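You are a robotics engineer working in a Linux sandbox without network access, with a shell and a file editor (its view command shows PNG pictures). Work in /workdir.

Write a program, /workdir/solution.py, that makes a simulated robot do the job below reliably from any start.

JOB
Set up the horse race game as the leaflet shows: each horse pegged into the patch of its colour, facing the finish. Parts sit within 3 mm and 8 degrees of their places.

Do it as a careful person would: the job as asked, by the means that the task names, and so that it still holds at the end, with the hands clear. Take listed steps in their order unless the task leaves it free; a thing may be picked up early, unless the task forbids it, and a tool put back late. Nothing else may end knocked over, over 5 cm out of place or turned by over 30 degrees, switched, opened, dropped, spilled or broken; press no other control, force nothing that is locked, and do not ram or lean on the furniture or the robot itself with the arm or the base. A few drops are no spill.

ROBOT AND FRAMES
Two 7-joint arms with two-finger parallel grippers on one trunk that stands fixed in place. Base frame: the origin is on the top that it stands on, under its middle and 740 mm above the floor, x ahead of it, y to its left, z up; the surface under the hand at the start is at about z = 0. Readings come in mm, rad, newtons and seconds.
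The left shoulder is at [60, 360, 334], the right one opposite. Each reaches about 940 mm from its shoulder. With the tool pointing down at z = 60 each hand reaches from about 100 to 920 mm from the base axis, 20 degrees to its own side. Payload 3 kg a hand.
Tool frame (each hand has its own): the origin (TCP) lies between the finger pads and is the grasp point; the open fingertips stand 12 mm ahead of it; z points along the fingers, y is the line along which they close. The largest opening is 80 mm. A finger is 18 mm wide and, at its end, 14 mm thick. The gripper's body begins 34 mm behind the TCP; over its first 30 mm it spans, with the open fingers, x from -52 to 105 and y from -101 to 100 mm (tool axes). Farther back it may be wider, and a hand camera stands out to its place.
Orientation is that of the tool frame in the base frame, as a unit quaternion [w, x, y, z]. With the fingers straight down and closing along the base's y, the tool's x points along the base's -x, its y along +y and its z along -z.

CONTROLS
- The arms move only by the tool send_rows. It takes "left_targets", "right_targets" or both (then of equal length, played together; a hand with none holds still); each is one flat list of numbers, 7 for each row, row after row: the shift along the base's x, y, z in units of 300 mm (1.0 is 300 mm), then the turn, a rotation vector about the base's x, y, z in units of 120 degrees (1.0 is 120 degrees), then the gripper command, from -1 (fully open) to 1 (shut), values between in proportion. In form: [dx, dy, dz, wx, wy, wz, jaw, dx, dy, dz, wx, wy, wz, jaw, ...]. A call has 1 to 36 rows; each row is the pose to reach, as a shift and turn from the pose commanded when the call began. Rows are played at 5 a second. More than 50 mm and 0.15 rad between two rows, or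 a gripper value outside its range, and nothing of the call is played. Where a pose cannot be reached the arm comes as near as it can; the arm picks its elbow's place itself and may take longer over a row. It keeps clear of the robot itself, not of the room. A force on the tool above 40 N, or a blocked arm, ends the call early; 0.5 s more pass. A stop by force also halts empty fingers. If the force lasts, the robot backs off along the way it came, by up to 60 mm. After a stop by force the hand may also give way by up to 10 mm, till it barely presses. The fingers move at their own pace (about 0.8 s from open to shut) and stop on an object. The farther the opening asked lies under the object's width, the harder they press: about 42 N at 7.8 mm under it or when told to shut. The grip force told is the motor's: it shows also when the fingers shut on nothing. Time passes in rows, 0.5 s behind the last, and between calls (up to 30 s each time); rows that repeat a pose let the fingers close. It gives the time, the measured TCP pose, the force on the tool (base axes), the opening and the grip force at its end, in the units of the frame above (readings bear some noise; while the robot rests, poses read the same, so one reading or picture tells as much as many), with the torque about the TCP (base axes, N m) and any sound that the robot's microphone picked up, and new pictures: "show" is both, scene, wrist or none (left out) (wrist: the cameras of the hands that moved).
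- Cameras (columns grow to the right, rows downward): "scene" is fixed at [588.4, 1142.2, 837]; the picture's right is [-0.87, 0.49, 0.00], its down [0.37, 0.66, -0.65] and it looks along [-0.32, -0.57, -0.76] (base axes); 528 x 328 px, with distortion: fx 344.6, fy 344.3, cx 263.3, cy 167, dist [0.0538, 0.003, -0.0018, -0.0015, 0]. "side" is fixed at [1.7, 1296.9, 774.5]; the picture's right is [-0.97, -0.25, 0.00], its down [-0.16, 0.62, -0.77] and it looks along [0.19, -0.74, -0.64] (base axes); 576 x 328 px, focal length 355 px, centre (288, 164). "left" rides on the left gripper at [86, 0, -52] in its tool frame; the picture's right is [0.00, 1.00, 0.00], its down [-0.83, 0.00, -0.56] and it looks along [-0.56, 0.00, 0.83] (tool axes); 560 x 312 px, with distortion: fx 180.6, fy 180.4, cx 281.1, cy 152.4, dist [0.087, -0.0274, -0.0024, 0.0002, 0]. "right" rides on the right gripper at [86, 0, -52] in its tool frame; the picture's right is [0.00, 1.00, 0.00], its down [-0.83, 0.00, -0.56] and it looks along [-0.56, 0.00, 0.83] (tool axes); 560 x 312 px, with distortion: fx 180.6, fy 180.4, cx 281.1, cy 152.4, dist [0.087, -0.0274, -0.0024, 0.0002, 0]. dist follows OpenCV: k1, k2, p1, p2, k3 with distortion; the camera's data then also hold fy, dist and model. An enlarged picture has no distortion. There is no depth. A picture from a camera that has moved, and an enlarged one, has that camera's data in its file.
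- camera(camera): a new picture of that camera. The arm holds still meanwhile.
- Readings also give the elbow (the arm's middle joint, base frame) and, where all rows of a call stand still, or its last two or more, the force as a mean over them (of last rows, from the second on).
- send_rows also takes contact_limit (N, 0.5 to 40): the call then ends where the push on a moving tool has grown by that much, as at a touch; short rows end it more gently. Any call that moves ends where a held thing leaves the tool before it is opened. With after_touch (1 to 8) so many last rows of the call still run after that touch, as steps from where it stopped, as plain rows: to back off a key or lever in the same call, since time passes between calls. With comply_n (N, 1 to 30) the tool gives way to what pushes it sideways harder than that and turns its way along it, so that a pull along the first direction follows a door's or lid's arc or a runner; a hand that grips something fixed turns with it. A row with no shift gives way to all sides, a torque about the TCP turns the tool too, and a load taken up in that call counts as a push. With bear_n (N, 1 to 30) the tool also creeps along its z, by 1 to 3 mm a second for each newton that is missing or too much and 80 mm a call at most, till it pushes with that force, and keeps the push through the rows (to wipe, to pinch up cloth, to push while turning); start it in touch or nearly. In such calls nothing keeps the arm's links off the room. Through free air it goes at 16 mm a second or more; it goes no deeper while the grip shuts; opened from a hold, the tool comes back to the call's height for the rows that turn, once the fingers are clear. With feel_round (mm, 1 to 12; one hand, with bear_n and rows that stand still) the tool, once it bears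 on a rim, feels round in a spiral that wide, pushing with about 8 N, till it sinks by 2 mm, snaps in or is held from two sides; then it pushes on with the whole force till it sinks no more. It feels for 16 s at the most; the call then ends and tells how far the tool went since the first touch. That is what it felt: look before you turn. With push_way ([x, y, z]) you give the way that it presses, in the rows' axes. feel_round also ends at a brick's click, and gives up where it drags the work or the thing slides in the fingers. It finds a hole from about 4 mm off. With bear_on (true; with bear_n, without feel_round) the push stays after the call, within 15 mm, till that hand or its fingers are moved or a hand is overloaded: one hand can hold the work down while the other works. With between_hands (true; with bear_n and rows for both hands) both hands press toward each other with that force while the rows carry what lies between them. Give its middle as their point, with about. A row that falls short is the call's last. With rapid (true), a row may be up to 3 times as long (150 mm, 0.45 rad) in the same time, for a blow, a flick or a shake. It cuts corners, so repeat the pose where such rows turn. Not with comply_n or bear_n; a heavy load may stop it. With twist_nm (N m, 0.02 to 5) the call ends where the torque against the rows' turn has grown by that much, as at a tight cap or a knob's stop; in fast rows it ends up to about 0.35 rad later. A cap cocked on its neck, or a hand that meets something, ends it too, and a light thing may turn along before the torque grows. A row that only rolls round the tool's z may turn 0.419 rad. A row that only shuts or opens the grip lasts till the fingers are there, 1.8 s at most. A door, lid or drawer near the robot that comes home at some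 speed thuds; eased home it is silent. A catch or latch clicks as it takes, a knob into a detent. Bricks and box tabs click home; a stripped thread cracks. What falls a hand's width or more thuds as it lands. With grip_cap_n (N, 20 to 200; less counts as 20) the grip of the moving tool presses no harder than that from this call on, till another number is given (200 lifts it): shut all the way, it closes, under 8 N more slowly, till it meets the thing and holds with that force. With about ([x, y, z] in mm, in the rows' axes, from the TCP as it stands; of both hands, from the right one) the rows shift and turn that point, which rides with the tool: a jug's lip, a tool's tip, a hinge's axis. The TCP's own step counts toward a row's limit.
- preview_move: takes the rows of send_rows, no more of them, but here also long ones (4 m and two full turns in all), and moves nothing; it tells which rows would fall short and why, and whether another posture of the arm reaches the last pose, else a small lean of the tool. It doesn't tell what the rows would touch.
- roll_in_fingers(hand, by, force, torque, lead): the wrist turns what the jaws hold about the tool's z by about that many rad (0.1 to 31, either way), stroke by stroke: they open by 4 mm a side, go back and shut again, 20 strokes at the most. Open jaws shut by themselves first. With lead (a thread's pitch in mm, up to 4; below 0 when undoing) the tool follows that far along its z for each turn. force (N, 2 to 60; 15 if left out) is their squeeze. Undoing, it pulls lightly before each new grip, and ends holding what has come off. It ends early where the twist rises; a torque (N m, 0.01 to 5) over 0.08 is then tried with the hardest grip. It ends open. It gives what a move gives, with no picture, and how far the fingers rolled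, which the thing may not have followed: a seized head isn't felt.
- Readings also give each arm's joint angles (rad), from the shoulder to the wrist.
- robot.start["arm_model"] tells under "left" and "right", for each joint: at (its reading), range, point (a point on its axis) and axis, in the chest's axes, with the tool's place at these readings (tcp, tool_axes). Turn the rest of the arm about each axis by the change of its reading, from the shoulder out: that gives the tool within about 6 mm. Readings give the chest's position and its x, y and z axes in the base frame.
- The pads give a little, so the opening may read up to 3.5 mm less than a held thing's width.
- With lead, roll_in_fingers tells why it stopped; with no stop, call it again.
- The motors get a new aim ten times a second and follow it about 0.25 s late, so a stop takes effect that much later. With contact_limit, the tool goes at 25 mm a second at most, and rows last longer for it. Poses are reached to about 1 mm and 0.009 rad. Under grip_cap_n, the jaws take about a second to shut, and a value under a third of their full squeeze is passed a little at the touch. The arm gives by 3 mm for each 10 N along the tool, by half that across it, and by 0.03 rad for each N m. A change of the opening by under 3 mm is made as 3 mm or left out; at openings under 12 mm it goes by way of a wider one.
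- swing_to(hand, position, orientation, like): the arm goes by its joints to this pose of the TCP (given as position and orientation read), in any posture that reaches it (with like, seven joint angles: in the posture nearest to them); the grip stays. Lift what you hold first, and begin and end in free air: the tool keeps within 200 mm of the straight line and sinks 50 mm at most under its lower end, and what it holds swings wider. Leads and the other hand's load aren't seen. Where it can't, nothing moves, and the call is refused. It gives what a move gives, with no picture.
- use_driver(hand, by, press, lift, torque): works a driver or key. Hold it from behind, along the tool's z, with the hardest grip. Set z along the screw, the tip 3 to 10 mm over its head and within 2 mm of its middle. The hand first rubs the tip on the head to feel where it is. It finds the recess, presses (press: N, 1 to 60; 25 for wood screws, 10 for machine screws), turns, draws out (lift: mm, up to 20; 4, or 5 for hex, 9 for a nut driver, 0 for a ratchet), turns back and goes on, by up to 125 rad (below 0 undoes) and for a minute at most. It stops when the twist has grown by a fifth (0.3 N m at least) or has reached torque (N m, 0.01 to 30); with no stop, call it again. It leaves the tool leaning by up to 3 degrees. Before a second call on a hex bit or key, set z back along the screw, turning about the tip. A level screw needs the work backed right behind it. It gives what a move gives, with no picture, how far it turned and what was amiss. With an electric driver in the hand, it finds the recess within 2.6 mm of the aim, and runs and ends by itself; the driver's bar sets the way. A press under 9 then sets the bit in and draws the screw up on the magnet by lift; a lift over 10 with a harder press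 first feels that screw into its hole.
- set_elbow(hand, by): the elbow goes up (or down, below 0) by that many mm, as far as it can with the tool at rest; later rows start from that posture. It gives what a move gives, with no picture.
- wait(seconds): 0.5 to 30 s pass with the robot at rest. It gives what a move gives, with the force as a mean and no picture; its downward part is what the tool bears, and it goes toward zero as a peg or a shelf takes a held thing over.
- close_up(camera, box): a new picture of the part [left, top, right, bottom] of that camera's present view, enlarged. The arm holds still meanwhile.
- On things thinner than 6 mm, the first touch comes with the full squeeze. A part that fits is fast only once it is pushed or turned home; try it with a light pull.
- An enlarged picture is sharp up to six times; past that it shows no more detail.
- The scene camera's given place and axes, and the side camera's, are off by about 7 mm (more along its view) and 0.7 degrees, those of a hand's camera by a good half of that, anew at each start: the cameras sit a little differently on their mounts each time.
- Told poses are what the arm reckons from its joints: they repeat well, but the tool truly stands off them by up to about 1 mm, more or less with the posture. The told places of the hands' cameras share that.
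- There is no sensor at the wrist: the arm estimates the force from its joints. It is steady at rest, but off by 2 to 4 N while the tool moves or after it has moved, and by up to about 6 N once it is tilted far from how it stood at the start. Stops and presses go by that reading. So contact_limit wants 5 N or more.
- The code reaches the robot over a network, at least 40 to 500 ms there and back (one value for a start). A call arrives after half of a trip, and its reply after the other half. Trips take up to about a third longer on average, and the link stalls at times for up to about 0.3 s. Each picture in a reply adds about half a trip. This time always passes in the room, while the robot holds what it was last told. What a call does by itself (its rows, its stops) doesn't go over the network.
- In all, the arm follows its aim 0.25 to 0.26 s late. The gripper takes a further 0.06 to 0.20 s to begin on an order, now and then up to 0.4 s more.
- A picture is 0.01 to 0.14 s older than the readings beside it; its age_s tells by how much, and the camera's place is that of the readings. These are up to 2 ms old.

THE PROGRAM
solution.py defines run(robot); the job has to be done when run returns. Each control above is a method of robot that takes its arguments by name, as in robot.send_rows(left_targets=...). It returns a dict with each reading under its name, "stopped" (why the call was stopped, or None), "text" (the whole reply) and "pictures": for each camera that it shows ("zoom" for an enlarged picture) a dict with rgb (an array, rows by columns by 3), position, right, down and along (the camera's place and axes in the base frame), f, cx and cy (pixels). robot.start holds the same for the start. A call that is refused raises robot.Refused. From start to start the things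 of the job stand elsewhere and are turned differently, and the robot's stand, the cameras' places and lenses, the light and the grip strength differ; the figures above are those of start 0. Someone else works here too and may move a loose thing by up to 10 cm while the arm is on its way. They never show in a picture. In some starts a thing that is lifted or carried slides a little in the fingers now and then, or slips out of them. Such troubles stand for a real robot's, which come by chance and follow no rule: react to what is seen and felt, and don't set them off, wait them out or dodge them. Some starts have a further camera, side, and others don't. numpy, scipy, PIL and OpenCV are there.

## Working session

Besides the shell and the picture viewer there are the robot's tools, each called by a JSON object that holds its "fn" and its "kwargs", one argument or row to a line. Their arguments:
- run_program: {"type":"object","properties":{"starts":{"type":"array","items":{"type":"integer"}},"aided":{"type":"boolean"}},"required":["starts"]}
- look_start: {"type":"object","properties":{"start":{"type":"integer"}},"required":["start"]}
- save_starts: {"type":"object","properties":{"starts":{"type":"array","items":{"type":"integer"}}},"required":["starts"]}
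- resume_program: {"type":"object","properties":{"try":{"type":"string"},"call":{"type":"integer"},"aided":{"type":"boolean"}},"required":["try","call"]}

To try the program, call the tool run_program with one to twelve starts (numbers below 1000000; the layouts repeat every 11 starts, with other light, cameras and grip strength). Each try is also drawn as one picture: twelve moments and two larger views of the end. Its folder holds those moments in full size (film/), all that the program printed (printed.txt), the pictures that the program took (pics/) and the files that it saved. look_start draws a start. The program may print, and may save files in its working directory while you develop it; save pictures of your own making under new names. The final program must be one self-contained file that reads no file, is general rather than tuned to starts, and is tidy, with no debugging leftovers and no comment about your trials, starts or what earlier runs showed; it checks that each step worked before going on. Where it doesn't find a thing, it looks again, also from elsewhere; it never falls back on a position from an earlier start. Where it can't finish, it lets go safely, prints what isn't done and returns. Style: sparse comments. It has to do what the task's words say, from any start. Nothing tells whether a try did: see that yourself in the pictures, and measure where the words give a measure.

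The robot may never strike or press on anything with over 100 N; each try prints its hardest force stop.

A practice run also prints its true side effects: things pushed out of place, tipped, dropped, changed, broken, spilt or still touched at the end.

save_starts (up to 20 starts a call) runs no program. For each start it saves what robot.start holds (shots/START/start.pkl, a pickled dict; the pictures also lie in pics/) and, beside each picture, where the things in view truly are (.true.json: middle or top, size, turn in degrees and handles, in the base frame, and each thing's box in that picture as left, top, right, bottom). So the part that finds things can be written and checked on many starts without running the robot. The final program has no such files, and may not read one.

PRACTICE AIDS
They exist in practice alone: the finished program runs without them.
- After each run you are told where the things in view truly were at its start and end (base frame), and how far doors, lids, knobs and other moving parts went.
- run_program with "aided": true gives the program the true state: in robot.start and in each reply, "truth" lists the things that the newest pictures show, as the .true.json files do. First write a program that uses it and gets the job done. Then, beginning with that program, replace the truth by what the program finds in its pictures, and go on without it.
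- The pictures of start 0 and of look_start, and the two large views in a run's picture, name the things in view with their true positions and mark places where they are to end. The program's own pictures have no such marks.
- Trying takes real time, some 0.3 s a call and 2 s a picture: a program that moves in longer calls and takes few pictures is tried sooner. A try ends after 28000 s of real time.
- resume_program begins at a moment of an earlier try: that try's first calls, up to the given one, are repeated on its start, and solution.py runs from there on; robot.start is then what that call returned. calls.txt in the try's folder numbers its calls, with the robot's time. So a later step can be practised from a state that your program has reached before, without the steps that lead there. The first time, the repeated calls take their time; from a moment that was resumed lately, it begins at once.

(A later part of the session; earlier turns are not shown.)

View /workdir/runs/064_start1651/film.png

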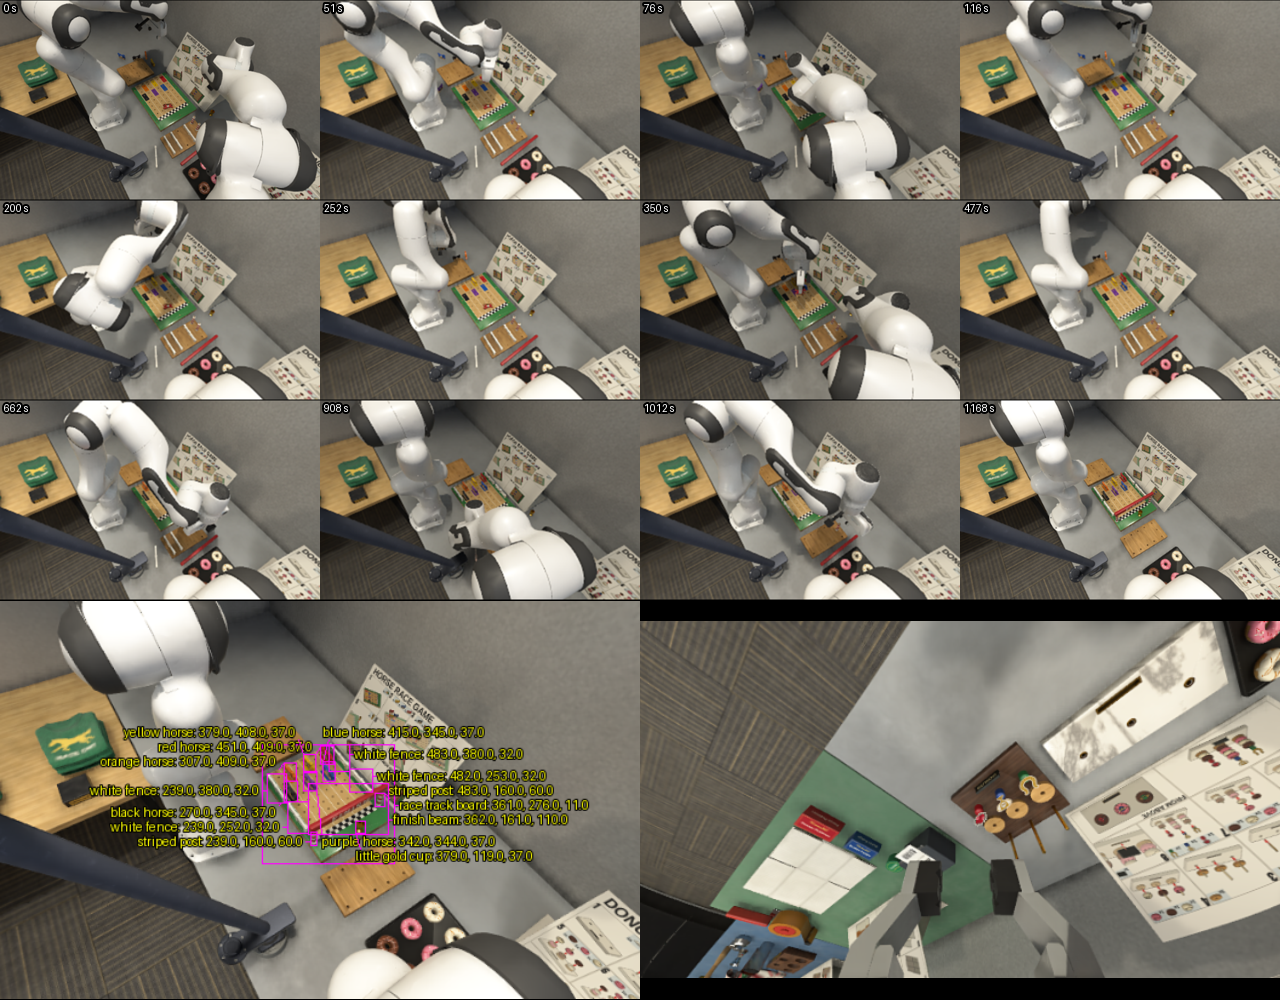

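```bash
cd /workdir; cat src/d2_matching.py src/g_finding.py
```

```text
# ---------------------------------------------------------------- finding things by their colours

# Hue and its tolerance in degrees, least and most saturation.
HUES = {"red": (1, 10, .38, 2), "orange": (21.5, 5.5, .56, 2), "wood": (33, 6, .27, .72), "yellow": (43.5, 6, .56, 2),
        "gold": (39, 10, .62, 2), "green": (128, 25, .2, 2), "blue": (222, 16, .33, 2), "purple": (273, 20, .22, 2)}
PLAN_LEVEL, UNSEEN = 20, .25


def disc(radius):
    return cv2.getStructuringElement(cv2.MORPH_ELLIPSE, (2 * int(max(1, round(radius))) + 1,) * 2)


def grain(image, scale):
    """Edges as a field of vectors at twice their angle, so that a dark and a light side count alike."""
    image = image.reshape(*image.shape[:2], -1)
    slope = (np.gradient(image, axis=0) + 1j * np.gradient(image, axis=1)) ** 2
    field = slope.mean(2) / (np.abs(slope).mean(2) + scale ** 2)
    return np.dstack([field.real, field.imag]).astype(np.float32)


class Plan:
    """A picture laid flat on a level plane, as a map for each colour."""

    def __init__(self, view, lo, hi, step, blockers=(), known=()):
        self.view, self.lo, self.step, self.known, self.maps = view, np.array(lo, float), step, known, {}
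        xs, ys = (np.arange(a, b, step) for a, b in zip(lo, hi))
        X = lattice(xs, ys, [PLAN_LEVEL]).reshape(len(xs), len(ys), 3)
        uv = view.project(X)
        self.rgb = view.sample(view.rgb, uv)
        self.hue, self.saturation, self.value = cv2.split(cv2.cvtColor(self.rgb, cv2.COLOR_RGB2HSV))
        ground = view.eye + (X[::2, ::2] - view.eye) * (view.eye[2] - 4) / (view.eye[2] - PLAN_LEVEL)
        self.seen = cv2.resize(view.shows(ground, blockers).astype(np.float32), self.hue.shape[::-1])
        self.grain = grain(view.sample(view.tone, uv), .07) * self.seen[..., None]

    def cells(self, X):
        eye = self.view.eye
        flat = eye + (X - eye) * ((eye[2] - PLAN_LEVEL) / np.maximum(eye[2] - X[..., 2:], 20))
        return np.rint((flat[..., :2] - self.lo) / self.step).astype(int)

    def likeness(self, colour):
        if colour in HUES:
            hue, tolerance, least, most = HUES[colour]
            off = (self.hue - hue + 180) % 360 - 180
            return (np.exp(-np.abs(off / tolerance) ** 3 / 2) * ramp(self.saturation, least - .1, least + .1)
                    * ramp(self.saturation, most + .08, most - .08) * ramp(self.value, 15, 35))
        level = self.rgb[..., 1].clip(0, 255)
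        ground = cv2.medianBlur(level.astype(np.uint8), int(75 / self.step) | 1)
        contrast = (level + 5) / (ground + 5.0)
        return (ramp(contrast, 1.12, 1.45) if colour == "white" else ramp(contrast, .72, .48)) * ramp(self.saturation, .38, .24)

    def map(self, colour):
        """How like the colour each cell is, leaving out what the known things account for."""
        if colour not in self.maps:
            taken = np.zeros(self.hue.shape, np.uint8)
            for thing in self.known:
                cells = self.cells(apply(thing.T, thing.shape.skin[thing.colours == colour]))
                cells = cells[((cells >= 0) & (cells < taken.shape)).all(1)]
                taken[cells[:, 0], cells[:, 1]] = 1
            taken = cv2.dilate(taken, disc(6 / self.step))
            self.maps[colour] = (self.likeness(colour) * (1 - taken) * self.seen).astype(np.float32)
        return self.maps[colour]

    def cut(self, image, corner, size):
        offset = np.float32([[1, 0, -corner[1]], [0, 1, -corner[0]]])
        return cv2.warpAffine(image, offset, (int(size[1]), int(size[0])), flags=cv2.INTER_NEAREST)

    def scores(self, thing, T, reach):
        """How well the thing's colours and its outline fit, for each shift of T by up to reach cells."""
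        shape, eye = thing.shape, apply(inv(T), self.view.eye)
        front = np.flatnonzero(shape.normals @ (eye - shape.centre) > 0)
        front = front[np.argsort(shape.skin[front] @ (eye - shape.centre))]
        cells, border = self.cells(apply(T, shape.skin[front])), 3
        corner = cells.min(0) - border
        cells, size = cells - corner, cells.max(0) - corner + border + 1
        nearest = np.full(size, -1)
        nearest[cells[:, 0], cells[:, 1]] = front
        body = cv2.morphologyEx((nearest >= 0).astype(np.float32), cv2.MORPH_CLOSE, disc(1))
        surround, palette = cv2.dilate(body, disc(border)) - body, thing.palette[nearest]
        weight = (nearest >= 0) * (palette >= 0) * (.25 + (shape.normals[nearest] @ T[2, :3]).clip(0))
        outline = grain(cv2.GaussianBlur(body, (3, 3), 0), .4)
        window = corner - reach, size + 2 * reach
        colours, unseen = 0, UNSEEN * (1 - self.cut(self.seen, *window))
        for index, colour in enumerate(thing.shades):
            stencil = weight * (palette == index) / (weight.sum() + 1e-6)
            stencil -= (colour == thing.colour) * .6 * surround / surround.sum()
            colours += cv2.matchTemplate(self.cut(self.map(colour), *window) + unseen, stencil.astype(np.float32), cv2.TM_CCORR)
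        edges = cv2.matchTemplate(self.cut(self.grain, *window), outline, cv2.TM_CCORR)
        return np.array([colours, edges / np.linalg.norm(outline, axis=2).sum()])

    def worth(self, centre, radius):
        """How much the picture tells of a place: the share that it shows, times its sharpness there."""
        cells = int(radius / self.step) + 1
        share = self.cut(self.seen, self.cells(centre) - cells, (2 * cells, 2 * cells)).mean()
        return share * min(2.5, self.view.f / np.linalg.norm(centre - self.view.eye))

    def peaks(self, thing):
        """Spots where the thing's colour stands out in a streak of about its size."""
        _, width, length = np.sort(thing.shape.hi - thing.shape.lo) / (2 * self.step)
        image = cv2.resize(self.map(thing.colour), None, fx=.5, fy=.5, interpolation=cv2.INTER_AREA)
        half, blur, best = int(max(.5 * length, 1.2 * width)) + 2, width / 6 + .5, 0
        u, v = np.mgrid[-half:half + 1, -half:half + 1]
        for a in np.linspace(0, np.pi, int(4 + .6 * length / blur), endpoint=False):
            along, across = u * np.cos(a) + v * np.sin(a), v * np.cos(a) - u * np.sin(a)
            middle, flanks = (np.exp(-((np.abs(across) - aside) / blur) ** 2 / 2) * (np.abs(along) < .42 * length)
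                              for aside in (0, .75 * width + 1.5))
            kernel = middle / middle.sum() - flanks / flanks.sum()
            best = np.maximum(best, cv2.filter2D(image, -1, kernel, borderType=cv2.BORDER_CONSTANT))
        cells = np.argwhere((best == cv2.dilate(best, np.ones((7, 7)))) & (best > .07))
        return [(best[tuple(cell)], self.lo + (2 * cell + .5) * self.step) for cell in cells]


Find = namedtuple("Find", "score T")


def resting_poses(shape, floors):
    """The ways in which a shape may rest on floors at these heights, with its middle over the origin."""
    poses = []
    for roll, pitch, period in shape.stances:
        T = turn("x", roll) @ turn("y", pitch) @ shift(*-shape.centre)
        T = shift(z=-apply(T, shape.skin)[:, 2].min()) @ T
        heights = floors + [floor - PEG for floor in floors if floor and not roll and shape is not BEAM]
        count = max(1, round(period / min(15, 4.5 + 600 / shape.size)))
        poses += [shift(z=z) @ turn("z", period * (k / count - .5)) @ T for z in heights for k in range(count)]
    return poses


def telling(plans, shape, centre, count):
    """The plans that tell most about a place, with their weights."""
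    pairs = sorted(((plan.worth(centre, shape.size / 3), plan) for plan in plans), key=lambda pair: -pair[0])
    used = [pair for pair in pairs[:count] if pair[0] > .3 * pairs[0][0]]
    return [(worth / sum(worth for worth, _ in used), plan) for worth, plan in used]


def is_borne(shape, T, floors):
    """Whether a thing at T rests on the table or on one of the floors, without being sunk into one."""
    X = apply(T, shape.hull)
    gap = clearance(floors, X)
    return gap[shape.hull[:, 2] > -.5].min() > -3.5 and (X[:, 2].min() < 3 or gap[X[:, 2] < X[:, 2].min() + 1].min() < 1.5)


def rate(thing, T, used, reach):
    """The best place within reach of T over the level, by the thing's colours and outline."""
    step = used[0][1].step
    cells = int(reach / step)
    scores = sum(weight * np.tensordot([.5, 1.2], plan.scores(thing, T, cells), 1) for weight, plan in used)
    best = np.array(np.unravel_index(scores.argmax(), scores.shape))
    return Find(scores.max(), shift(*(best - cells) * step) @ T)


def ranked(finds):
    return sorted(finds, key=lambda find: -find.score)


def distinct(shape, finds, gap, count):
    """The best finds that lie this far from each other."""
    kept = []
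    for find in ranked(finds):
        if len(kept) < count and all(shape.offset(find.T, other.T) > gap for other in kept):
            kept.append(find)
    return kept


def match(thing, plans, eye, spot, floors):
    """Poses at which the thing's colours fit round a spot seen from eye, the best first."""
    shape, centre = thing.shape, np.append(spot, PLAN_LEVEL)
    used, found = telling(plans, shape, centre, 2), []
    heights = {round(box.centre[2] + box.extent[2]) for box in floors if box.distance(centre) < .6 * shape.size}
    for T in resting_poses(shape, [0] + sorted(heights)[-1:]) if used else ():
        rise = (apply(T, shape.centre)[2] - PLAN_LEVEL) / (eye[2] - PLAN_LEVEL)
        found.append(rate(thing, shift(*spot + (eye[:2] - spot) * rise) @ T, used, max(20, .2 * shape.size)))
    return [find for find in ranked(found)[:40] if not floors or is_borne(shape, find.T, floors)]


def headroom(shape, T, floors):
    """How far a thing at T can sink before it meets the table or a floor."""
    X = apply(T, shape.hull)
    tops = [(floor.distance(X * [1, 1, 0] + Z_AXIS) < 0) * 2 * floor.half[2] for floor in floors]
    return (X[:, 2] - np.max(tops + [0 * X[:, 2]], 0)).min()


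def tumble(thing, centre, plans, floors):
    """Poses at any tilt at which the thing's colours fit round a place, as of one that fell and leans on something."""
    shape, rng = thing.shape, np.random.default_rng(0)
    used, middle = telling(plans, shape, centre, 3), shift(*-shape.centre)
    levers = np.linalg.norm(np.cross(np.eye(3), shape.hi - shape.lo), axis=1) / 2
    finds = []
    for R in Rotation.random(1200, random_state=rng).as_matrix() if used else ():
        T, ray = pose(R, centre) @ middle, used[0][1].view.eye - centre
        if np.ptp(apply(T, shape.hull)[:, 2]) < 105:
            T = shift(*-headroom(shape, T, floors) * ray / ray[2]) @ T
            finds.append(rate(thing, T, used, max(20, .2 * shape.size)))
    for spread in (8, 6, 4, 3, 2, 1.5):
        finds = distinct(shape, finds, 1.5 * spread, 8)
        for T, jolt in itertools.product([find.T for find in finds], spread * rng.normal(size=(20, 4))):
            T = shift(z=.6 * jolt[3]) @ T @ inv(middle) @ twist(np.r_[0, 0, 0, jolt[:3] / levers]) @ middle
            finds.append(rate(thing, shift(z=max(0, -PEG - headroom(shape, T, floors))) @ T, used, 4 + 2 * spread))
    return distinct(shape, finds, 5, 6)


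def judge(thing, T, plans, blockers, give=.02):
    """Fits the thing to the pictures from T on, and tells how well its edges and colours are borne out."""
    shape, edges, colours = thing.shape, 0, 0
    used = telling(plans, shape, apply(T, shape.centre), 3)
    views, spreads = [plan.view for _, plan in used], [spread for spread in (6, 4, 2.5, 1.5, .8) if spread <= 1.5 * plans[0].step]
    fitted, _ = refine(shape, T, views, on_level(shape, T, give), None, spreads, blockers, 250)
    T = right_way_up(shape, fitted, views, blockers)
    for weight, plan in used:
        own, support = refine(shape, T, [plan.view], (1, 1, .5, .5, .5, 1), None, (.7, .4), blockers, 300)
        edges += weight * support
        colours += weight * plan.scores(thing, own, 1)[0].max()
    floats = T is not fitted and not is_borne(shape, T, blockers)
    return Find(edges + .5 * colours - .2 * floats, own if len(used) == 1 else T)


def search(thing, plans, floors=(), blockers=(), spots=5):
    """Where the thing may be, the likeliest place first."""
    shape, tried, rough = thing.shape, [], []
    for plan in plans:
        plan.maps.pop(thing.colour, None)
    peaks = sorted(((*peak, plan.view.eye) for plan in plans for peak in plan.peaks(thing)), key=lambda peak: -peak[0])
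    for strength, spot, eye in peaks:
        is_new = all(np.linalg.norm(spot - other) > max(16, .16 * shape.size) for other in tried)
        if len(tried) < spots and strength > .25 * peaks[0][0] and is_new:
            tried.append(spot)
            rough += match(thing, plans, eye, spot, floors)[:10]
    rough, corners, starts = ranked(rough), shape.corners(), []
    for score, T in rough:
        gaps = [np.abs(apply(T, corners) - apply(other, corners)).max() for other in starts]
        nearby = sum(np.linalg.norm(apply(T - other, shape.centre)) < 30 for other in starts)
        if score > .45 * rough[0][0] and min(gaps, default=99) > 8 and nearby < 4:
            starts.append(T)
    return ranked(judge(thing, T, plans, blockers) for T in starts[:4 + spots])
```

```bash
cd /workdir; cmp solution.py dev/solution_064.py && echo same; wc -l solution.py src/*; ls runs | tail -15; ls runs/064_start1651 runs/064_start1651/pics | head -40; cat runs/064_start1651/printed.txt
```

```text
same
  2423 solution.py
   147 src/a_geometry.py
   140 src/b2_models.py
   157 src/b_shapes.py
   117 src/c_kinematics.py
   111 src/d2_matching.py
   163 src/d_vision.py
   320 src/e_motion.py
   137 src/f_cell.py
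   123 src/g_finding.py
   344 src/h_planning.py
   271 src/i_survey.py
   393 src/j_job.py
  4846 total
062_start1217
063_start1210
063_start1212
063_start1217
064_start1650
064_start1651
064_start1652
064_start1653
064_start1654
064_start1655
064_start1656
064_start1657
064_start1658
064_start1659
064_start1660
runs/064_start1651:
calls.txt
film
film.png
pics
printed.txt
solution.py

runs/064_start1651/pics:
000_left.json
000_left.png
000_right.json
000_right.png
000_scene.json
000_scene.png
000_side.json
000_side.png
001_zoom.json
001_zoom.png
009_zoom.json
009_zoom.png
010_zoom.json
010_zoom.png
011_zoom.json
011_zoom.png
013_zoom.json
013_zoom.png
017_zoom.json
017_zoom.png
019_zoom.json
019_zoom.png
023_zoom.json
023_zoom.png
033_zoom.json
033_zoom.png
036_zoom.json
036_zoom.png
039_zoom.json
039_zoom.png
042_zoom.json
Setback: the blue horse slipped out
The game is set up.
```

{"fn": "save_starts", "kwargs": {
  "starts": [1651]
}}

```text
shots/1651: start.pkl, pics/000_scene.true.json, pics/000_right.true.json, pics/000_left.true.json, pics/000_side.true.json
```

```bash
cd /workdir; cat src/j_job.py
```

```text
# ---------------------------------------------------------------- handling the parts

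TOUCH, MOST_SHOVES = 8, 8
STAGES = (6, 11) + (len(SLOTS),) * 4
HELD_FAST, HELD_LOOSELY = (1, .6, 1, .8, .5, .8), (5, .6, 5, .8, 8, .8)


def inspect(arm, part):
    """Fits a resting part to a new picture, in each pose that it was thought to have: the picture, and its pose or None.

    Less will do for a part that was doubted and then found again.
    """
    shape, finds = part.shape, [Find(max(BORNE_OUT - .12 * part.is_sure, .52 - .08 * part.doubts), None)]
    view, blockers = arm.look(shape.corners(part.T, 18)), arm.cell.obstructions(part)
    for guess in [part.T] + [rival for rival in part.rivals if not is_taken(arm.cell, part, rival)]:
        T, support = refine(shape, guess, [view], on_level(shape, guess, .6), blockers=blockers)
        if shape.offset(T, guess) < 8:
            finds.append(Find(support - .03 * (guess is not part.T), right_way_up(shape, T, [view], blockers)))
    part.rivals = []
    return view, ranked(finds)[0].T


def gauge(arm, view, pressed=False):
    """Measures how the held part lies between the fingers, which counts as changed only where that fits clearly better.

    A part that was just pressed down on two pegs may have turned about the pads, but hardly slid along them.
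    """
    part, blockers = arm.load, arm.cell.obstructions(arm.load)

    def fit(slack, x=0, z=0, pitch=0):
        start = view.tool @ shift(x, 0, z) @ turn("y", pitch) @ arm.grasp
        T, support = refine(part.shape, start, [view], slack, view.tool, blockers=blockers)
        return support, inv(view.tool) @ T

    support, hold = fit(HELD_FAST)
    if pressed:
        fits = [fit(HELD_FAST, pitch=pitch) for pitch in ((0,) if part.shape.is_round else (-9, -6, -3, 3, 6, 9))]
    else:
        fits = [fit(HELD_LOOSELY, *slip) for slip in [np.zeros(3), *np.diag([4, 4, 7]), *-np.diag([4, 4, 7])]]
    if support < BORNE_OUT + .1 * (not pressed):
        fits += [fit(HELD_LOOSELY, *slip) for slip in lattice((0, -9, 9), (0, -9, 9, 18), (0, -14, 14, -28, 28))]
    better, slid = max(fits, key=lambda pair: pair[0])
    if better > max(support + .06, BORNE_OUT):
        arm.take(part, slid)
    elif support > BORNE_OUT:
        arm.hold = hold
    seen, arm.is_gauged = view.tool @ arm.hold, max(support, better) > BORNE_OUT
    if arm.is_gauged and right_way_up(part.shape, seen, [view], blockers) is not seen:
        arm.take(part, arm.hold @ FLIPS[part.shape].T)
    part.T = arm.T @ arm.hold
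    return max(support, better)


def close_on(arm, hold):
    """Shuts the fingers; True if what they have is as wide as meant."""
    opening = arm.opening
    arm.grip(0)
    if abs(arm.width - hold.width) < 4.5:
        return True
    arm.grip(opening)
    return False


def pick(cell, part, station):
    arm = station.arm
    arm.other.park()
    arm.grip(station.opening)
    arm.approach(station.q, up=RISE)
    view, seen = inspect(arm, part)
    if seen is None:
        part.doubts += 1
        if part.doubts > 2:
            arm.barred.append(station.q)
        return hunt(cell, part, [view])
    if part.shape.offset(seen, part.T) > 8:
        part.T = seen
        return
    target = seen @ inv(part.T) @ station.T @ inv(view.tool) @ arm.T
    across = (station.T if part.shape.is_round else part.T @ inv(station.hold.T))[:3, 1]
    way_in = shift(*22 * unit(Z_AXIS - across[2] * across))
    touched = arm.slide(shift(z=RISE - 30) @ way_in @ target, way_in @ target, target, contact_limit=TOUCH)
    if touched and arm.T[2, 3] > target[2, 3] + 2:
        arm.rise(1.5)
    short = max(0, arm.T[2, 3] - target[2, 3])
    if short > 8.5 or not close_on(arm, station.hold):
        arm.rise(RISE)
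        arm.barred.append(station.q)
        part.known = False
        raise Halt(f"the {part.name} was missed")
    arm.take(part, inv(shift(z=short) @ target) @ target @ station.hold.T)
    for margin in (12, 40, 40):
        arm.rise(RISE)
        support = gauge(arm, arm.look(part.shape.corners(part.T, margin)))
        if (support > BORNE_OUT or margin > 12) and apply(part.T, part.shape.hull)[:, 2].min() > 20:
            break


def hand_over(part, meeting):
    giver, taker = meeting.giver, meeting.taker
    taker.park()
    taker.grip(meeting.hold.width + 14)
    giver.approach(meeting.giving)
    taker.approach(meeting.taking, back=BACK_OFF)
    planned = giver.hold
    gauge(giver, giver.look(part.shape.corners(part.T, 12)))
    if part.shape.offset(planned, giver.hold) > 5:
        return
    view = taker.look(part.shape.corners(part.T, 15))
    seen, support = refine(part.shape, part.T, [view], (2, 2, 2, .6, .6, .6), giver.T)
    target = (seen if support > BORNE_OUT else part.T) @ inv(planned) @ meeting.T @ inv(view.tool) @ taker.T
    taker.slide(target @ shift(z=8 - BACK_OFF), target, contact_limit=TOUCH)
    if np.linalg.norm((taker.T - target)[:3, 3]) > 3.5 or not close_on(taker, meeting.hold):
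        taker.slide(taker.T @ shift(z=-BACK_OFF), contact_limit=2 * TOUCH)
        taker.barred.append(meeting.taking)
        raise Halt(f"the {part.name} was not handed over")
    giver.load = None
    taker.take(part, inv(meeting.T) @ planned)
    giver.grip(giver.width + 11)
    giver.slide(giver.T @ shift(z=-BACK_OFF), contact_limit=2 * TOUCH)
    giver.park()
    gauge(taker, taker.look(part.shape.corners(part.T, 12)))


def aim(arm, seat):
    """The tool pose that brings the held part to a pose on the board, by one picture of both."""
    cell, part = arm.cell, arm.load
    view = arm.look(np.vstack([part.shape.corners(part.T, 6), part.shape.corners(cell.board.T @ seat, 30)]))
    gauge(arm, view)
    blockers = cell.part_solids()
    board, support = refine(BOARD, cell.board.T, [view], (5, 5, 1, .15, .15, 2), blockers=blockers, most=900)
    if support < BORNE_OUT - .07 * cell.board.doubts or np.linalg.norm(((board - cell.board.T) @ seat)[:3, 3]) > BOARD_DRIFT:
        before = cell.board.T
        arm.rise(RISE)
        find_board(cell)
        cell.board.doubts = int(BOARD.offset(before, cell.board.T) < BOARD_DRIFT)
        raise Halt("the board had to be looked for again")
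    cell.move_floor(cell.board, levelled(board, cell.board.T[2, 3]))
    return board @ seat @ inv(arm.hold) @ inv(view.tool) @ arm.T


def height_over(arm, target):
    """How far the higher end of the held part is from being down."""
    ends = apply(arm.hold, arm.load.shape.corners())
    return (apply(arm.T, ends) - apply(target, ends))[:, 2].max()


def insert(arm, target, seat):
    """Lowers the held part onto its place, feeling for the holes if it stands on their rims; True once it is down."""
    part, hold = arm.load, arm.hold
    arm.slide(shift(z=PEG + 3) @ target, shift(z=-4) @ target, step=4, contact_limit=6)
    landed = height_over(arm, target)
    if arm.is_gauged and 3 < landed < PEG + 8:
        arm.feel_down()
    if not -8 < height_over(arm, target) < max(6, landed - PEG + 2):
        return False
    view = arm.look(part.shape.corners(part.T, 12))
    seen, support = refine(part.shape, seat, [view], SEAT_SLACK, seat, blockers=arm.cell.obstructions(part))
    is_seen_down = support > max(BORNE_OUT, gauge(arm, view, pressed=True) - .05) and part.shape.offset(seen, seat) < 3.5
    return is_seen_down or part.shape.offset(hold, arm.hold) < 5


def push_home(arm, closing):
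    """Turns a fence that stands ajar about its one peg, between loosened fingers, till the other peg drops in."""
    arm.load = None
    arm.grip(19)
    home = closing @ arm.T
    arm.slide(shift(*6 * unit((home - arm.T)[:3, 3])) @ home, step=2, contact_limit=6)
    arm.slide(home, step=3)


def release(arm, opening):
    arm.load = None
    arm.grip(opening)
    arm.rise(RISE)


def confirm_seat(arm, part, seat):
    """Checks that a part just let go is down, from right above and, if that leaves a doubt, from other sides."""
    cell, view = arm.cell, arm.look(part.shape.corners(seat, 18))
    part.T = seat
    part.known = check_seat(cell, part, seat, [view])
    if not cell.is_seated(part):
        hunt(cell, part)
    if not cell.is_seated(part):
        raise Halt(f"the {part.name} is not down")


def place(cell, part, slot, station):
    arm = station.arm
    seat = inv(cell.board.T) @ station.T @ station.hold.T
    arm.other.park()
    arm.approach(station.q, up=RISE)
    target = aim(arm, seat)
    for _ in range(3):
        if part.shape.offset(station.hold.T, arm.hold) > 5:
            return arm.rise(max(0, target[2, 3] + RISE - arm.T[2, 3]))
        arm.slide(shift(z=max(0, PEG + 5 - height_over(arm, target))) @ arm.T, shift(z=PEG + 9) @ target, contact_limit=2 * TOUCH)
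        target = aim(arm, seat)
        if part.shape.offset(station.hold.T, arm.hold) <= 5 and insert(arm, target, cell.board.T @ slot):
            if station.closing is not EYE:
                push_home(arm, station.closing)
            release(arm, station.opening + 6 * (station.closing is not EYE))
            return confirm_seat(arm, part, cell.board.T @ slot)
    arm.rise(RISE)
    arm.barred.append(station.q)
    raise Halt(f"the {part.name} did not go in")


def set_aside(cell, arm):
    """Lays the held part down on a free spot of the table, if it can in a way in which it rests."""
    part, things, opening = arm.load, cell.solids(arm.load), min(80, arm.width + 14)
    spots, rng = table_spots(cell), np.random.default_rng(len(arm.barred))
    spots = spots[clearance(cell.leaflet.solids() + KEEP_OFF, spots, 100) > 70]
    hanging = shift(z=2 + arm.outline()[:, 2].max()) @ DOWNWARD @ arm.hold
    for rests in (resting_poses(part.shape, [0]), [hanging]):
        poses = np.array([shift(x, y) @ turn("z", rng.uniform(0, 360)) @ rng.choice(rests) @ rng.choice(part.shape.symmetries)
                          for x, y, _ in rng.choice(spots, 3000)])
        tools = poses @ inv(arm.hold)
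        free = (tools[:, 2, 2] < -.4) & (clearance(things[1:], apply(poses, part.shape.hull)).min(1) > 20)
        tools = tools[free & (clearance(things, apply(tools, hand_points(opening, fine=False))).min(1) > 1)][:200]
        q, cost = arm.free_postures(tools, shift(z=RISE) @ tools, things, arm.other.berth(arm.other.rest))
        if np.isfinite(cost).any():
            arm.other.park()
            arm.approach(q[cost.argmin()], up=RISE)
            return put_down(arm)
    raise Halt(f"there is no room to lay down the {part.name}")


def put_down(arm):
    """Lowers the held part till it bears on something, and lets go."""
    part = arm.load
    arm.slide(shift(z=-apply(part.T, part.shape.hull)[:, 2].min() - 5) @ arm.T, contact_limit=6)
    part.known = False
    release(arm, min(80, arm.width + 14))


def shove(cell, part, station):
    """Moves a part along with the shut fingers, set behind it or bearing lightly on its top."""
    arm, way = station.arm, unit(station.closing[:3, 3])
    arm.other.park()
    arm.grip(0)
    arm.approach(station.q, up=RISE)
    view, seen = inspect(arm, part)
    if seen is None and (part.doubts < 2 or not part.is_sure):
        part.doubts += 1
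        part.not_at += [part.centre] * (not part.is_sure)
        return hunt(cell, part, [view])
    if seen is not None and part.shape.offset(seen, part.T) > 8:
        part.T = seen
        return
    moved, on_top = np.zeros(3) if seen is None else apply(seen, part.shape.centre) - part.centre, station.hold is ON_TOP
    moved = moved - 4 * Z_AXIS if on_top else (moved @ way) * way
    start, part.known = shift(*moved) @ station.T @ inv(view.tool) @ arm.T, False
    if not arm.slide(shift(z=30) @ start, shift(z=10) @ start, contact_limit=TOUCH):
        arm.slide(start, step=2, contact_limit=6)
    if arm.T[2, 3] < start[2, 3] + (9 if on_top else 2.5):
        start = shift(z=-2 * on_top) @ arm.T
        arm.slide(start, station.closing @ start, contact_limit=TOUCH + 10 * on_top)
        part.T = shift(*(arm.T - start)[:2, 3]) @ part.T
        if not on_top:
            arm.slide(shift(*-4 * way) @ arm.T)
    arm.rise(RISE)
    if arm.T[2, 3] < start[2, 3] + RISE / 2:
        arm.slide(shift(z=RISE) @ start, contact_limit=TOUCH)


# ---------------------------------------------------------------- the job

def choose(cell, parts, goal):
    """That one of the parts that is easiest to bring to the goal, and the way; those on or right by the board come first."""
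    strays = [part for part in parts if clearance(cell.board.solids(), part.centre, 50) < 40 and part.shoves < MOST_SHOVES]
    best = None
    for part in sorted(strays or parts, key=lambda part: np.linalg.norm(part.centre - goal[:3, 3])):
        if best is None or best[0] > HANDOVER_COST + 2:
            way = *plan(cell, part, goal), part
            best = min(best or way, way, key=lambda way: way[0])
    return best[2], best[1]


def make_room(cell, part, goal):
    """Moves a part that has no way to its goal, or one that is in the way there, to where it is easier to handle."""
    blocked = not leavings(cell, part, goal, holds_of(part.shape), cell.arms, 2)
    spot = goal[:3, 3] if blocked else part.centre
    gaps = {other: clearance(other.solids(), spot, 200) for other in cell.loose()}
    gaps.update({other: 45 for other in hindrance(cell, part, goal, spot)})
    near = [other for other in gaps if gaps[other] < 110 and other.shoves < MOST_SHOVES]
    for other in sorted(near, key=lambda other: gaps[other] + 30 * other.shoves):
        other.shoves += 1
        for station in takings(cell, other, holds_of(other.shape), 2)[:1]:
            pick(cell, other, station)
            return set_aside(cell, station.arm) if station.arm.load else None
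        station = None if cell.is_seated(other) else shoving(cell, other)
        if station:
            return shove(cell, other, station)
    part.known = False
    raise Stuck(f"there is no way to bring the {part.name} to its place")


def advance(cell, name, slot):
    """Takes the next step towards having a part in this slot."""
    for part in cell.parts:
        if part.T is not None and not part.known:
            attempt(hunt, cell, part)
            return
    parts, goal = [part for part in cell.parts if part.name == name and not cell.is_seated(part)], cell.board.T @ slot
    if any(arm.load not in parts + [None] for arm in cell.arms):
        return empty_hands(cell)
    if name == "beam" and "post" in dict(cell.unfilled()):
        raise Stuck("the posts are not up")
    if not any(part.known for part in parts):
        return hunt(cell, parts[0])
    part, steps = choose(cell, [part for part in parts if cell.holder(part)] or [part for part in parts if part.known], goal)
    if not steps and cell.holder(part):
        set_aside(cell, cell.holder(part))
    elif not steps:
        make_room(cell, part, goal)
    elif not cell.holder(part):
        pick(cell, part, steps[0])
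    elif len(steps) > 2:
        hand_over(part, steps[1])
    else:
        place(cell, part, slot, steps[1])


def attempt(step, *arguments):
    """Takes a step, and gives the trouble that ended it, if any."""
    try:
        step(*arguments)
    except Exception as trouble:
        print("Setback:", trouble)
        return trouble
    return None


def empty_hands(cell):
    for arm in cell.arms:
        for _ in range(3):
            if arm.load:
                attempt(set_aside, cell, arm)
        if arm.load:
            attempt(put_down, arm)


def fill(cell, name, slot):
    """Works at a slot till it is filled or too much has gone wrong, starting afresh with empty hands now and then."""
    for _ in range(3):
        for arm in cell.arms:
            arm.barred.clear()
        setbacks = []
        for _ in range(24):
            if not cell.is_filled(name, slot) and len(setbacks) < 4 and not any(isinstance(trouble, Stuck) for trouble in setbacks):
                setbacks += filter(None, [attempt(advance, cell, name, slot)])
        empty_hands(cell)
        if Lost in map(type, setbacks):
            return


def review(cell):
    """Checks the board and each part on it from above, and from other sides what is left in doubt."""
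    slots, views = {part: inv(cell.board.T) @ part.T for part in cell.parts if cell.is_seated(part)}, []
    for _ in range(3):
        for view in tour(cell, np.array([part.centre for part in slots]), views) if slots else ():
            confirm_board(cell, view)
            views.append(view)
        for part, slot in slots.items() if views else ():
            part.known = check_seat(cell, part, cell.board.T @ slot, views)
        slots = {part: slot for part, slot in slots.items() if not cell.is_seated(part)}


def set_up(cell, slots):
    """Fills these slots in their order and checks them, at once where something was heard to fall."""
    for count, step in enumerate(slots):
        fill(cell, *step)
        if cell.heard_fall:
            cell.heard_fall = False
            attempt(review, cell)
            for earlier in slots[:count + 1]:
                fill(cell, *earlier)
    attempt(review, cell)


def run(robot):
    cell = Cell(robot)
    if any(attempt(get_ready, cell) is None for _ in range(2)):
        for count in STAGES:
            if cell.unfilled():
                set_up(cell, SLOTS[:count])
    for arm in cell.arms:
        attempt(arm.park)
    undone = ", ".join(name for name, _ in cell.unfilled())
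    print(f"Not set up: {undone}" if undone else "The game is set up.")
```

```bash
cd /workdir; cat src/i_survey.py
```

```text
# ---------------------------------------------------------------- looking round

Outlook = namedtuple("Outlook", "arm q cost shown")
SURE, BORNE_OUT, OUTLOOK_HEIGHT = .6, .42, 325
BOARD_DRIFT, SEAT_SLACK = 8, (2, 2, 1, .5, .5, 1)


def outlooks(cell, spots, earlier):
    """Postures high over the table, each with the spots that it shows well and from a side not yet taken."""
    lo, hi = spots.min(0), spots.max(0)
    more = max(0, 200 - (hi[1] - lo[1]) / 2)
    poses = np.array([shift(x, y, OUTLOOK_HEIGHT) @ turn("z", bearing) @ DOWNWARD @ turn("y", tilt) for x, y, bearing, tilt in
                      lattice((200, 330, 460), span(lo[1] - more, hi[1] + more, 130), np.arange(0, 360, 45), (0, -14))])
    taken, found = [unit(view.eye - spots) * view.shows(spots)[:, None] for view in earlier], []
    for arm in cell.arms:
        q, cost = arm.best_postures(poses)
        easy = np.flatnonzero(cost < 4)
        for i in easy[arm.is_free(q[easy])] if len(easy) else ():
            camera = poses[i] @ CAMERA
            d, ray = apply(inv(camera), spots), camera[:3, 3] - spots
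            shown = (np.abs(d[:, 0]) < .98 * d[:, 2]) & (d[:, 1] > -.66 * d[:, 2]) & (d[:, 1] < .12 * d[:, 2])
            shown &= dot(ray, ray) < 580 ** 2
            for side in taken:
                shown &= dot(side, unit(ray)) < .9
            shown[shown] = ~hidden(STAND + cell.leaflet.solids()[:1], spots[shown], camera[:3, 3])
            found.append(Outlook(arm, q[i], cost[i] + arm.reluctance, shown))
    return found


def tour(cell, spots, earlier=(), most=7):
    """Pictures from above that together show the spots."""
    options, wanted, views = outlooks(cell, spots, earlier), np.ones(len(spots), bool), []
    for _ in range(min(len(options), most + 12)):
        options.sort(key=lambda option: (option.shown & wanted).sum() / (8 + option.cost - option.arm.other.is_parked))
        arm, q, _, shown = options.pop()
        new = spots[shown & wanted]
        if len(views) == most or len(new) <= len(spots) / 150:
            break
        if arm.other.park() and arm.go(q):
            views.append(arm.look(np.vstack(new[:, None] + lattice((-45, 45), (-45, 45), (-15, 40))), 3))
            wanted &= ~(shown & views[-1].shows(spots))
    return views


def spots_round(cell, centre, reach):
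    """Places on the table, within reach of a centre along x and y, where a part may be."""
    lo, hi = np.maximum(centre[:2] - reach, [20, -2000]), np.minimum(centre[:2] + reach, [630, 2000])
    spots = lattice(span(lo[0], hi[0], 25), span(lo[1], hi[1], 25), (15,))
    return spots[(clearance(STAND, spots) > 20) & (clearance(cell.leaflet.solids(), spots) > 13)]


def table_spots(cell):
    return spots_round(cell, cell.board.centre + [0, 20, 0], np.array([400, 490]))


def glimpse_board(cell):
    """The likeliest pose of the board by the fixed cameras."""
    best = Find(0, None)
    for camera in sorted({"scene", "side"} & set(cell.robot.start["pictures"])):
        if best.score < SURE + .15:
            picture = cell.photograph(camera, np.zeros(2), np.full(2, 1000.))
            view = View(picture, colour_cast(picture["rgb"]), blockers=STAND + [solid for arm in cell.arms for solid in arm.body()])
            best = max([best] + search(cell.board, [Plan(view, (0, -900), (750, 900), 4)], spots=4), key=lambda find: find.score)
    return best


def find_board(cell):
    """Finds the board with a hand's camera, first near where it is thought to be."""
    views = []
    for reach, most, enough in ((170, 1, .55), (260, 3, .5), (600, 5, .45)):
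        centre = cell.board.centre
        views += tour(cell, spots_round(cell, centre, reach), views, most)
        plans = [Plan(view, (0, centre[1] - reach - 200), (750, centre[1] + reach + 200), 4) for view in views]
        for score, T in distinct(BOARD, search(cell.board, plans, blockers=cell.part_solids(), spots=4), 30, 2):
            if score < SURE:
                T, score = lock_on_board(max(plans, key=lambda plan: plan.worth(T[:3, 3], BOARD.size / 3)).view, T)
            if score > enough:
                return cell.move_floor(cell.board, levelled(T, BOARD_HEIGHT))
    raise Halt("the board was not found")


def confirm_board(cell, view):
    """Sets a picture right by the board in it, or finds the board anew if it isn't where it had been."""
    board, support = refine(BOARD, cell.board.T, [view], on_level(BOARD, cell.board.T), most=900, blockers=cell.part_solids())
    if support > BORNE_OUT and BOARD.offset(board, cell.board.T) < BOARD_DRIFT:
        view.remount(inv(view.told) @ cell.board.T @ inv(board) @ view.T)
    else:
        find_board(cell)


def tool_pose_to_see(target, distance, elevation, bearing):
    """The tool pose that has the target a little above the middle of the picture."""
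    return (shift(*target) @ turn("z", bearing) @ turn("y", elevation) @ shift(-distance)
            @ turn("y", -52) @ DOWNWARD @ shift(*-CAMERA[:3, 3]))


def align_camera(arm, count, give):
    """Learns how the hand's camera sits from pictures of the board, taken from several sides."""
    cell, views, taken = arm.cell, [], []
    near = np.clip(apply(inv(cell.board.T), arm.chain.shoulder)[0], -70, 70)
    distances, elevations, bearings = lattice((230, 290, 380), (38, 50, 65, 80), np.arange(0, 360, 20)).T
    arm.other.park()
    for along, across in ((1, 0), (.2, 0), (1, 30), (.6, -30))[:count]:
        target = apply(cell.board.T, np.array([near * along, across, 0]))
        q, cost = arm.best_postures(np.array([tool_pose_to_see(target, *way) for way in zip(distances, elevations, bearings)]))
        cost += 2 * (distances > 300) + 1.5 * (elevations < 45)
        cost += sum(3 * np.cos(np.radians(bearings - old)).clip(0) ** 2 for old in taken)
        for i in np.argsort(cost)[:25]:
            if cost[i] < 10 and arm.is_free(q[i])[0] and arm.go(q[i]):
                taken.append(bearings[i])
                views.append(arm.look(target + lattice((-1, 1), (-1, 1), (0,)) * distances[i] / 4))
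                break
    result = calibrate(views, cell.board.T, give)
    if result:
        arm.mount, cell.board.T = result
    return bool(result)


def is_doubtful(thing, plans, blockers):
    """Whether the pictures show the place of a thing well, but not the thing."""
    if max(plan.worth(thing.centre, thing.shape.size / 3) for plan in plans) < .6:
        return False
    find = judge(thing, thing.T, plans, blockers)
    return find.score < SURE - .1 or thing.shape.offset(find.T, thing.T) > 6


def check_seat(cell, part, seat, views):
    """Whether the pictures show the part down in this seat or standing on its rims; if so, its pose is noted."""
    shape, reach, blockers = part.shape, PEG_REACH[part.shape], cell.obstructions(part)
    shares = [view.shows(apply(seat, shape.skin[::20]), blockers).mean() for view in views]
    views = [view for view, share in zip(views, shares) if share > max(.15, .7 * max(shares))]
    leans = [shift(z=PEG / 2) @ turn("y", np.degrees(np.arcsin(side * PEG / (2 * reach)))) for side in (1, -1) if reach]
    fits = [refine(shape, seat @ guess, views, SEAT_SLACK, seat, blockers=blockers) for guess in [EYE, shift(z=PEG)] + leans]
    T, support = max(fits, key=lambda fit: fit[1])
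    down = right_way_up(shape, fits[0][0], views, blockers)
    if fits[0][1] > max(BORNE_OUT, support - .06) and shape.offset(down, seat) < 4 + shape.size / 100:
        part.T = seat
    elif support > BORNE_OUT + .05 * (1 + part.doubts):
        part.T = right_way_up(shape, T, views, blockers)
    else:
        return False
    part.rivals = []
    return True


def find_fixtures(cell, views):
    shares = [view.shows(apply(cell.board.T, BOARD.skin[::50])).mean() for view in views]
    if cell.surveyed and max(shares, default=0) > .35:
        confirm_board(cell, views[np.argmax(shares)])
    x, y = cell.board.centre[:2]
    if cell.leaflet.T is None:
        finds = search(cell.leaflet, [Plan(view, (x + 140, y - 400), (720, y + 400), 4) for view in views], spots=3)
        cell.leaflet.T = finds[0].T if finds and finds[0].score > .45 else None
    sheet = cell.leaflet.solids()[:1]
    blockers = sheet + cell.part_solids()
    for block, other in itertools.permutations(cell.blocks):
        plans = [Plan(view, (-60, y - 520), (720, y + 600), 4, sheet, [cell.board] + [other] * other.known) for view in views]
        if not block.known or is_doubtful(block, plans, blockers):
            finds = [find for find in search(block, plans, blockers=blockers, spots=3)
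                     if find.score > .45 and clearance(other.solids(), apply(find.T, block.shape.centre)) > 20]
            if finds:
                cell.move_floor(block, finds[0].T)


def is_taken(cell, part, T):
    """Whether another known part is where this one would be at T."""
    taken = [solid for other in cell.parts if other.known and other is not part for solid in other.solids()]
    return (clearance(taken, apply(T, part.shape.skin[::7])) < .5).mean() >= .15


def unclaimed(cell, part, finds):
    """Those finds that are not some known part, with less credit for unlikely ones, the best first."""
    kept = []
    for score, T in finds:
        refuted = any(np.linalg.norm(apply(T, part.shape.centre) - spot) < 15 for spot in part.not_at)
        on_rims = T[2, 2] > .99 and T[2, 3] > BLOCK_HEIGHT + PEG / 2
        outside = T[0, 3] > 675 or (T[1, 3] < cell.board.T[1, 3] - NEXT_GAME and part.shape is not BEAM)
        if not is_taken(cell, part, T):
            kept.append(Find(score - .2 * refuted - .15 * outside - .04 * on_rims, T))
    return ranked(kept)


def tumbled_finds(part, seeds, plans, floors, blockers):
    poses = [find.T for seed in distinct(part.shape, seeds, part.shape.size, 2)
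             for find in tumble(part, apply(seed.T, part.shape.centre), plans, floors)]
    return [Find(score - .1, T) for score, T in (judge(part, T, plans, blockers, 12) for T in poses)]


def take_stock(cell, views, wanted=None):
    """Checks what is known against the pictures, and searches them for whatever is missing; less will do for a wanted part."""
    if not views:
        return
    find_fixtures(cell, views)
    y, floors, sheet = cell.board.centre[1], cell.floors(), cell.leaflet.solids()[:1]
    known, searched = [cell.board], {}
    plans = [Plan(view, (-60, y - 560), (720, y + 620), 2, sheet, known) for view in views]
    for part in cell.parts:
        if part.known and not cell.holder(part) and not cell.is_seated(part):
            part.known = not is_doubtful(part, plans, floors + sheet)
    for name, slot in cell.unfilled() if cell.surveyed else ():
        seat, lost = cell.board.T @ slot, [part for part in cell.parts if part.name == name and not part.known]
        if lost and not any(part.known and part.shape.offset(part.T, seat) < 15 for part in cell.parts):
            nearest = min(lost, key=lambda part: 100 if part.T is None else part.shape.offset(part.T, seat))
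            nearest.known = check_seat(cell, nearest, seat, views)
    known += [part for part in cell.parts if part.known]
    for part in [part for part in cell.parts[::-1] if not part.known]:
        if part.name not in searched:
            spots = {FENCE: 20, POST: 8}.get(part.shape, 10 if part.colour == "black" else 4)
            searched[part.name] = search(part, plans, floors, floors + sheet, spots)
        finds = unclaimed(cell, part, searched[part.name])
        if cell.surveyed and finds and finds[0].score < .9:
            finds = ranked(finds + unclaimed(cell, part, tumbled_finds(part, finds, plans, floors, floors + sheet)))
        if finds and finds[0].score > SURE - .13 * (part is wanted):
            near = [find for find in finds if find.score > finds[0].score - .15 and part.shape.offset(find.T, finds[0].T) < 70]
            part.T, *part.rivals = [find.T for find in distinct(part.shape, near, 6, 4)]
            part.known, part.is_sure = True, finds[0].score > SURE
            known.append(part)


def hunt(cell, part, views=()):
    """Looks for a part, first from two sides round its last place, then all over the table and from other sides."""
    last, rounds = part.T, [[table_spots(cell)]] * 2
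    if last is not None:
        rounds.insert(0, [spots_round(cell, part.centre, reach) for reach in (125, 90)])
        for post in cell.parts if part.shape is BEAM else ():
            if post.shape is POST and cell.is_seated(post) and np.linalg.norm((post.centre - part.centre)[:2]) < 200:
                post.known = False
    part.T, part.known = None, False
    for left, regions in zip(range(len(rounds))[::-1], rounds):
        for spots in regions:
            views = [*tour(cell, spots, views), *views]
        take_stock(cell, views, None if left else part)
        if part.known:
            return
        if last is not None:
            part.not_at.append(apply(last, part.shape.centre))
    raise Lost(f"the {part.name} was not found")


def get_ready(cell):
    """Finds the board, learns the hands' cameras and surveys the table."""
    glimpse = glimpse_board(cell)
    for arm in cell.arms:
        if arm.T[2, 3] < OUTLOOK_HEIGHT:
            arm.rise(OUTLOOK_HEIGHT + 10 - arm.T[2, 3])
    for arm in cell.arms:
        arm.choose_rest()
        arm.park()
    if glimpse.score < SURE:
        glimpse = max(glimpse, glimpse_board(cell), key=lambda find: find.score)
    if glimpse.T is None:
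        raise Halt("the board was not found")
    cell.board.T = glimpse.T
    for _ in range(3):
        find_board(cell)
        for arm in cell.arms:
            arm.choose_rest()
        near, far = sorted(cell.arms, key=lambda arm: abs(arm.chain.shoulder[1] - cell.board.centre[1]))
        if align_camera(near, 4, 30):
            break
    else:
        raise Halt("the board could not be measured")
    far.reluctance = 0 if align_camera(far, 3, .5) else 4
    views = []
    for _ in range(2):
        if cell.leaflet.T is None or not all(thing.known for thing in cell.blocks + cell.parts):
            views += tour(cell, table_spots(cell), views)
            take_stock(cell, views)
    cell.surveyed = True
```

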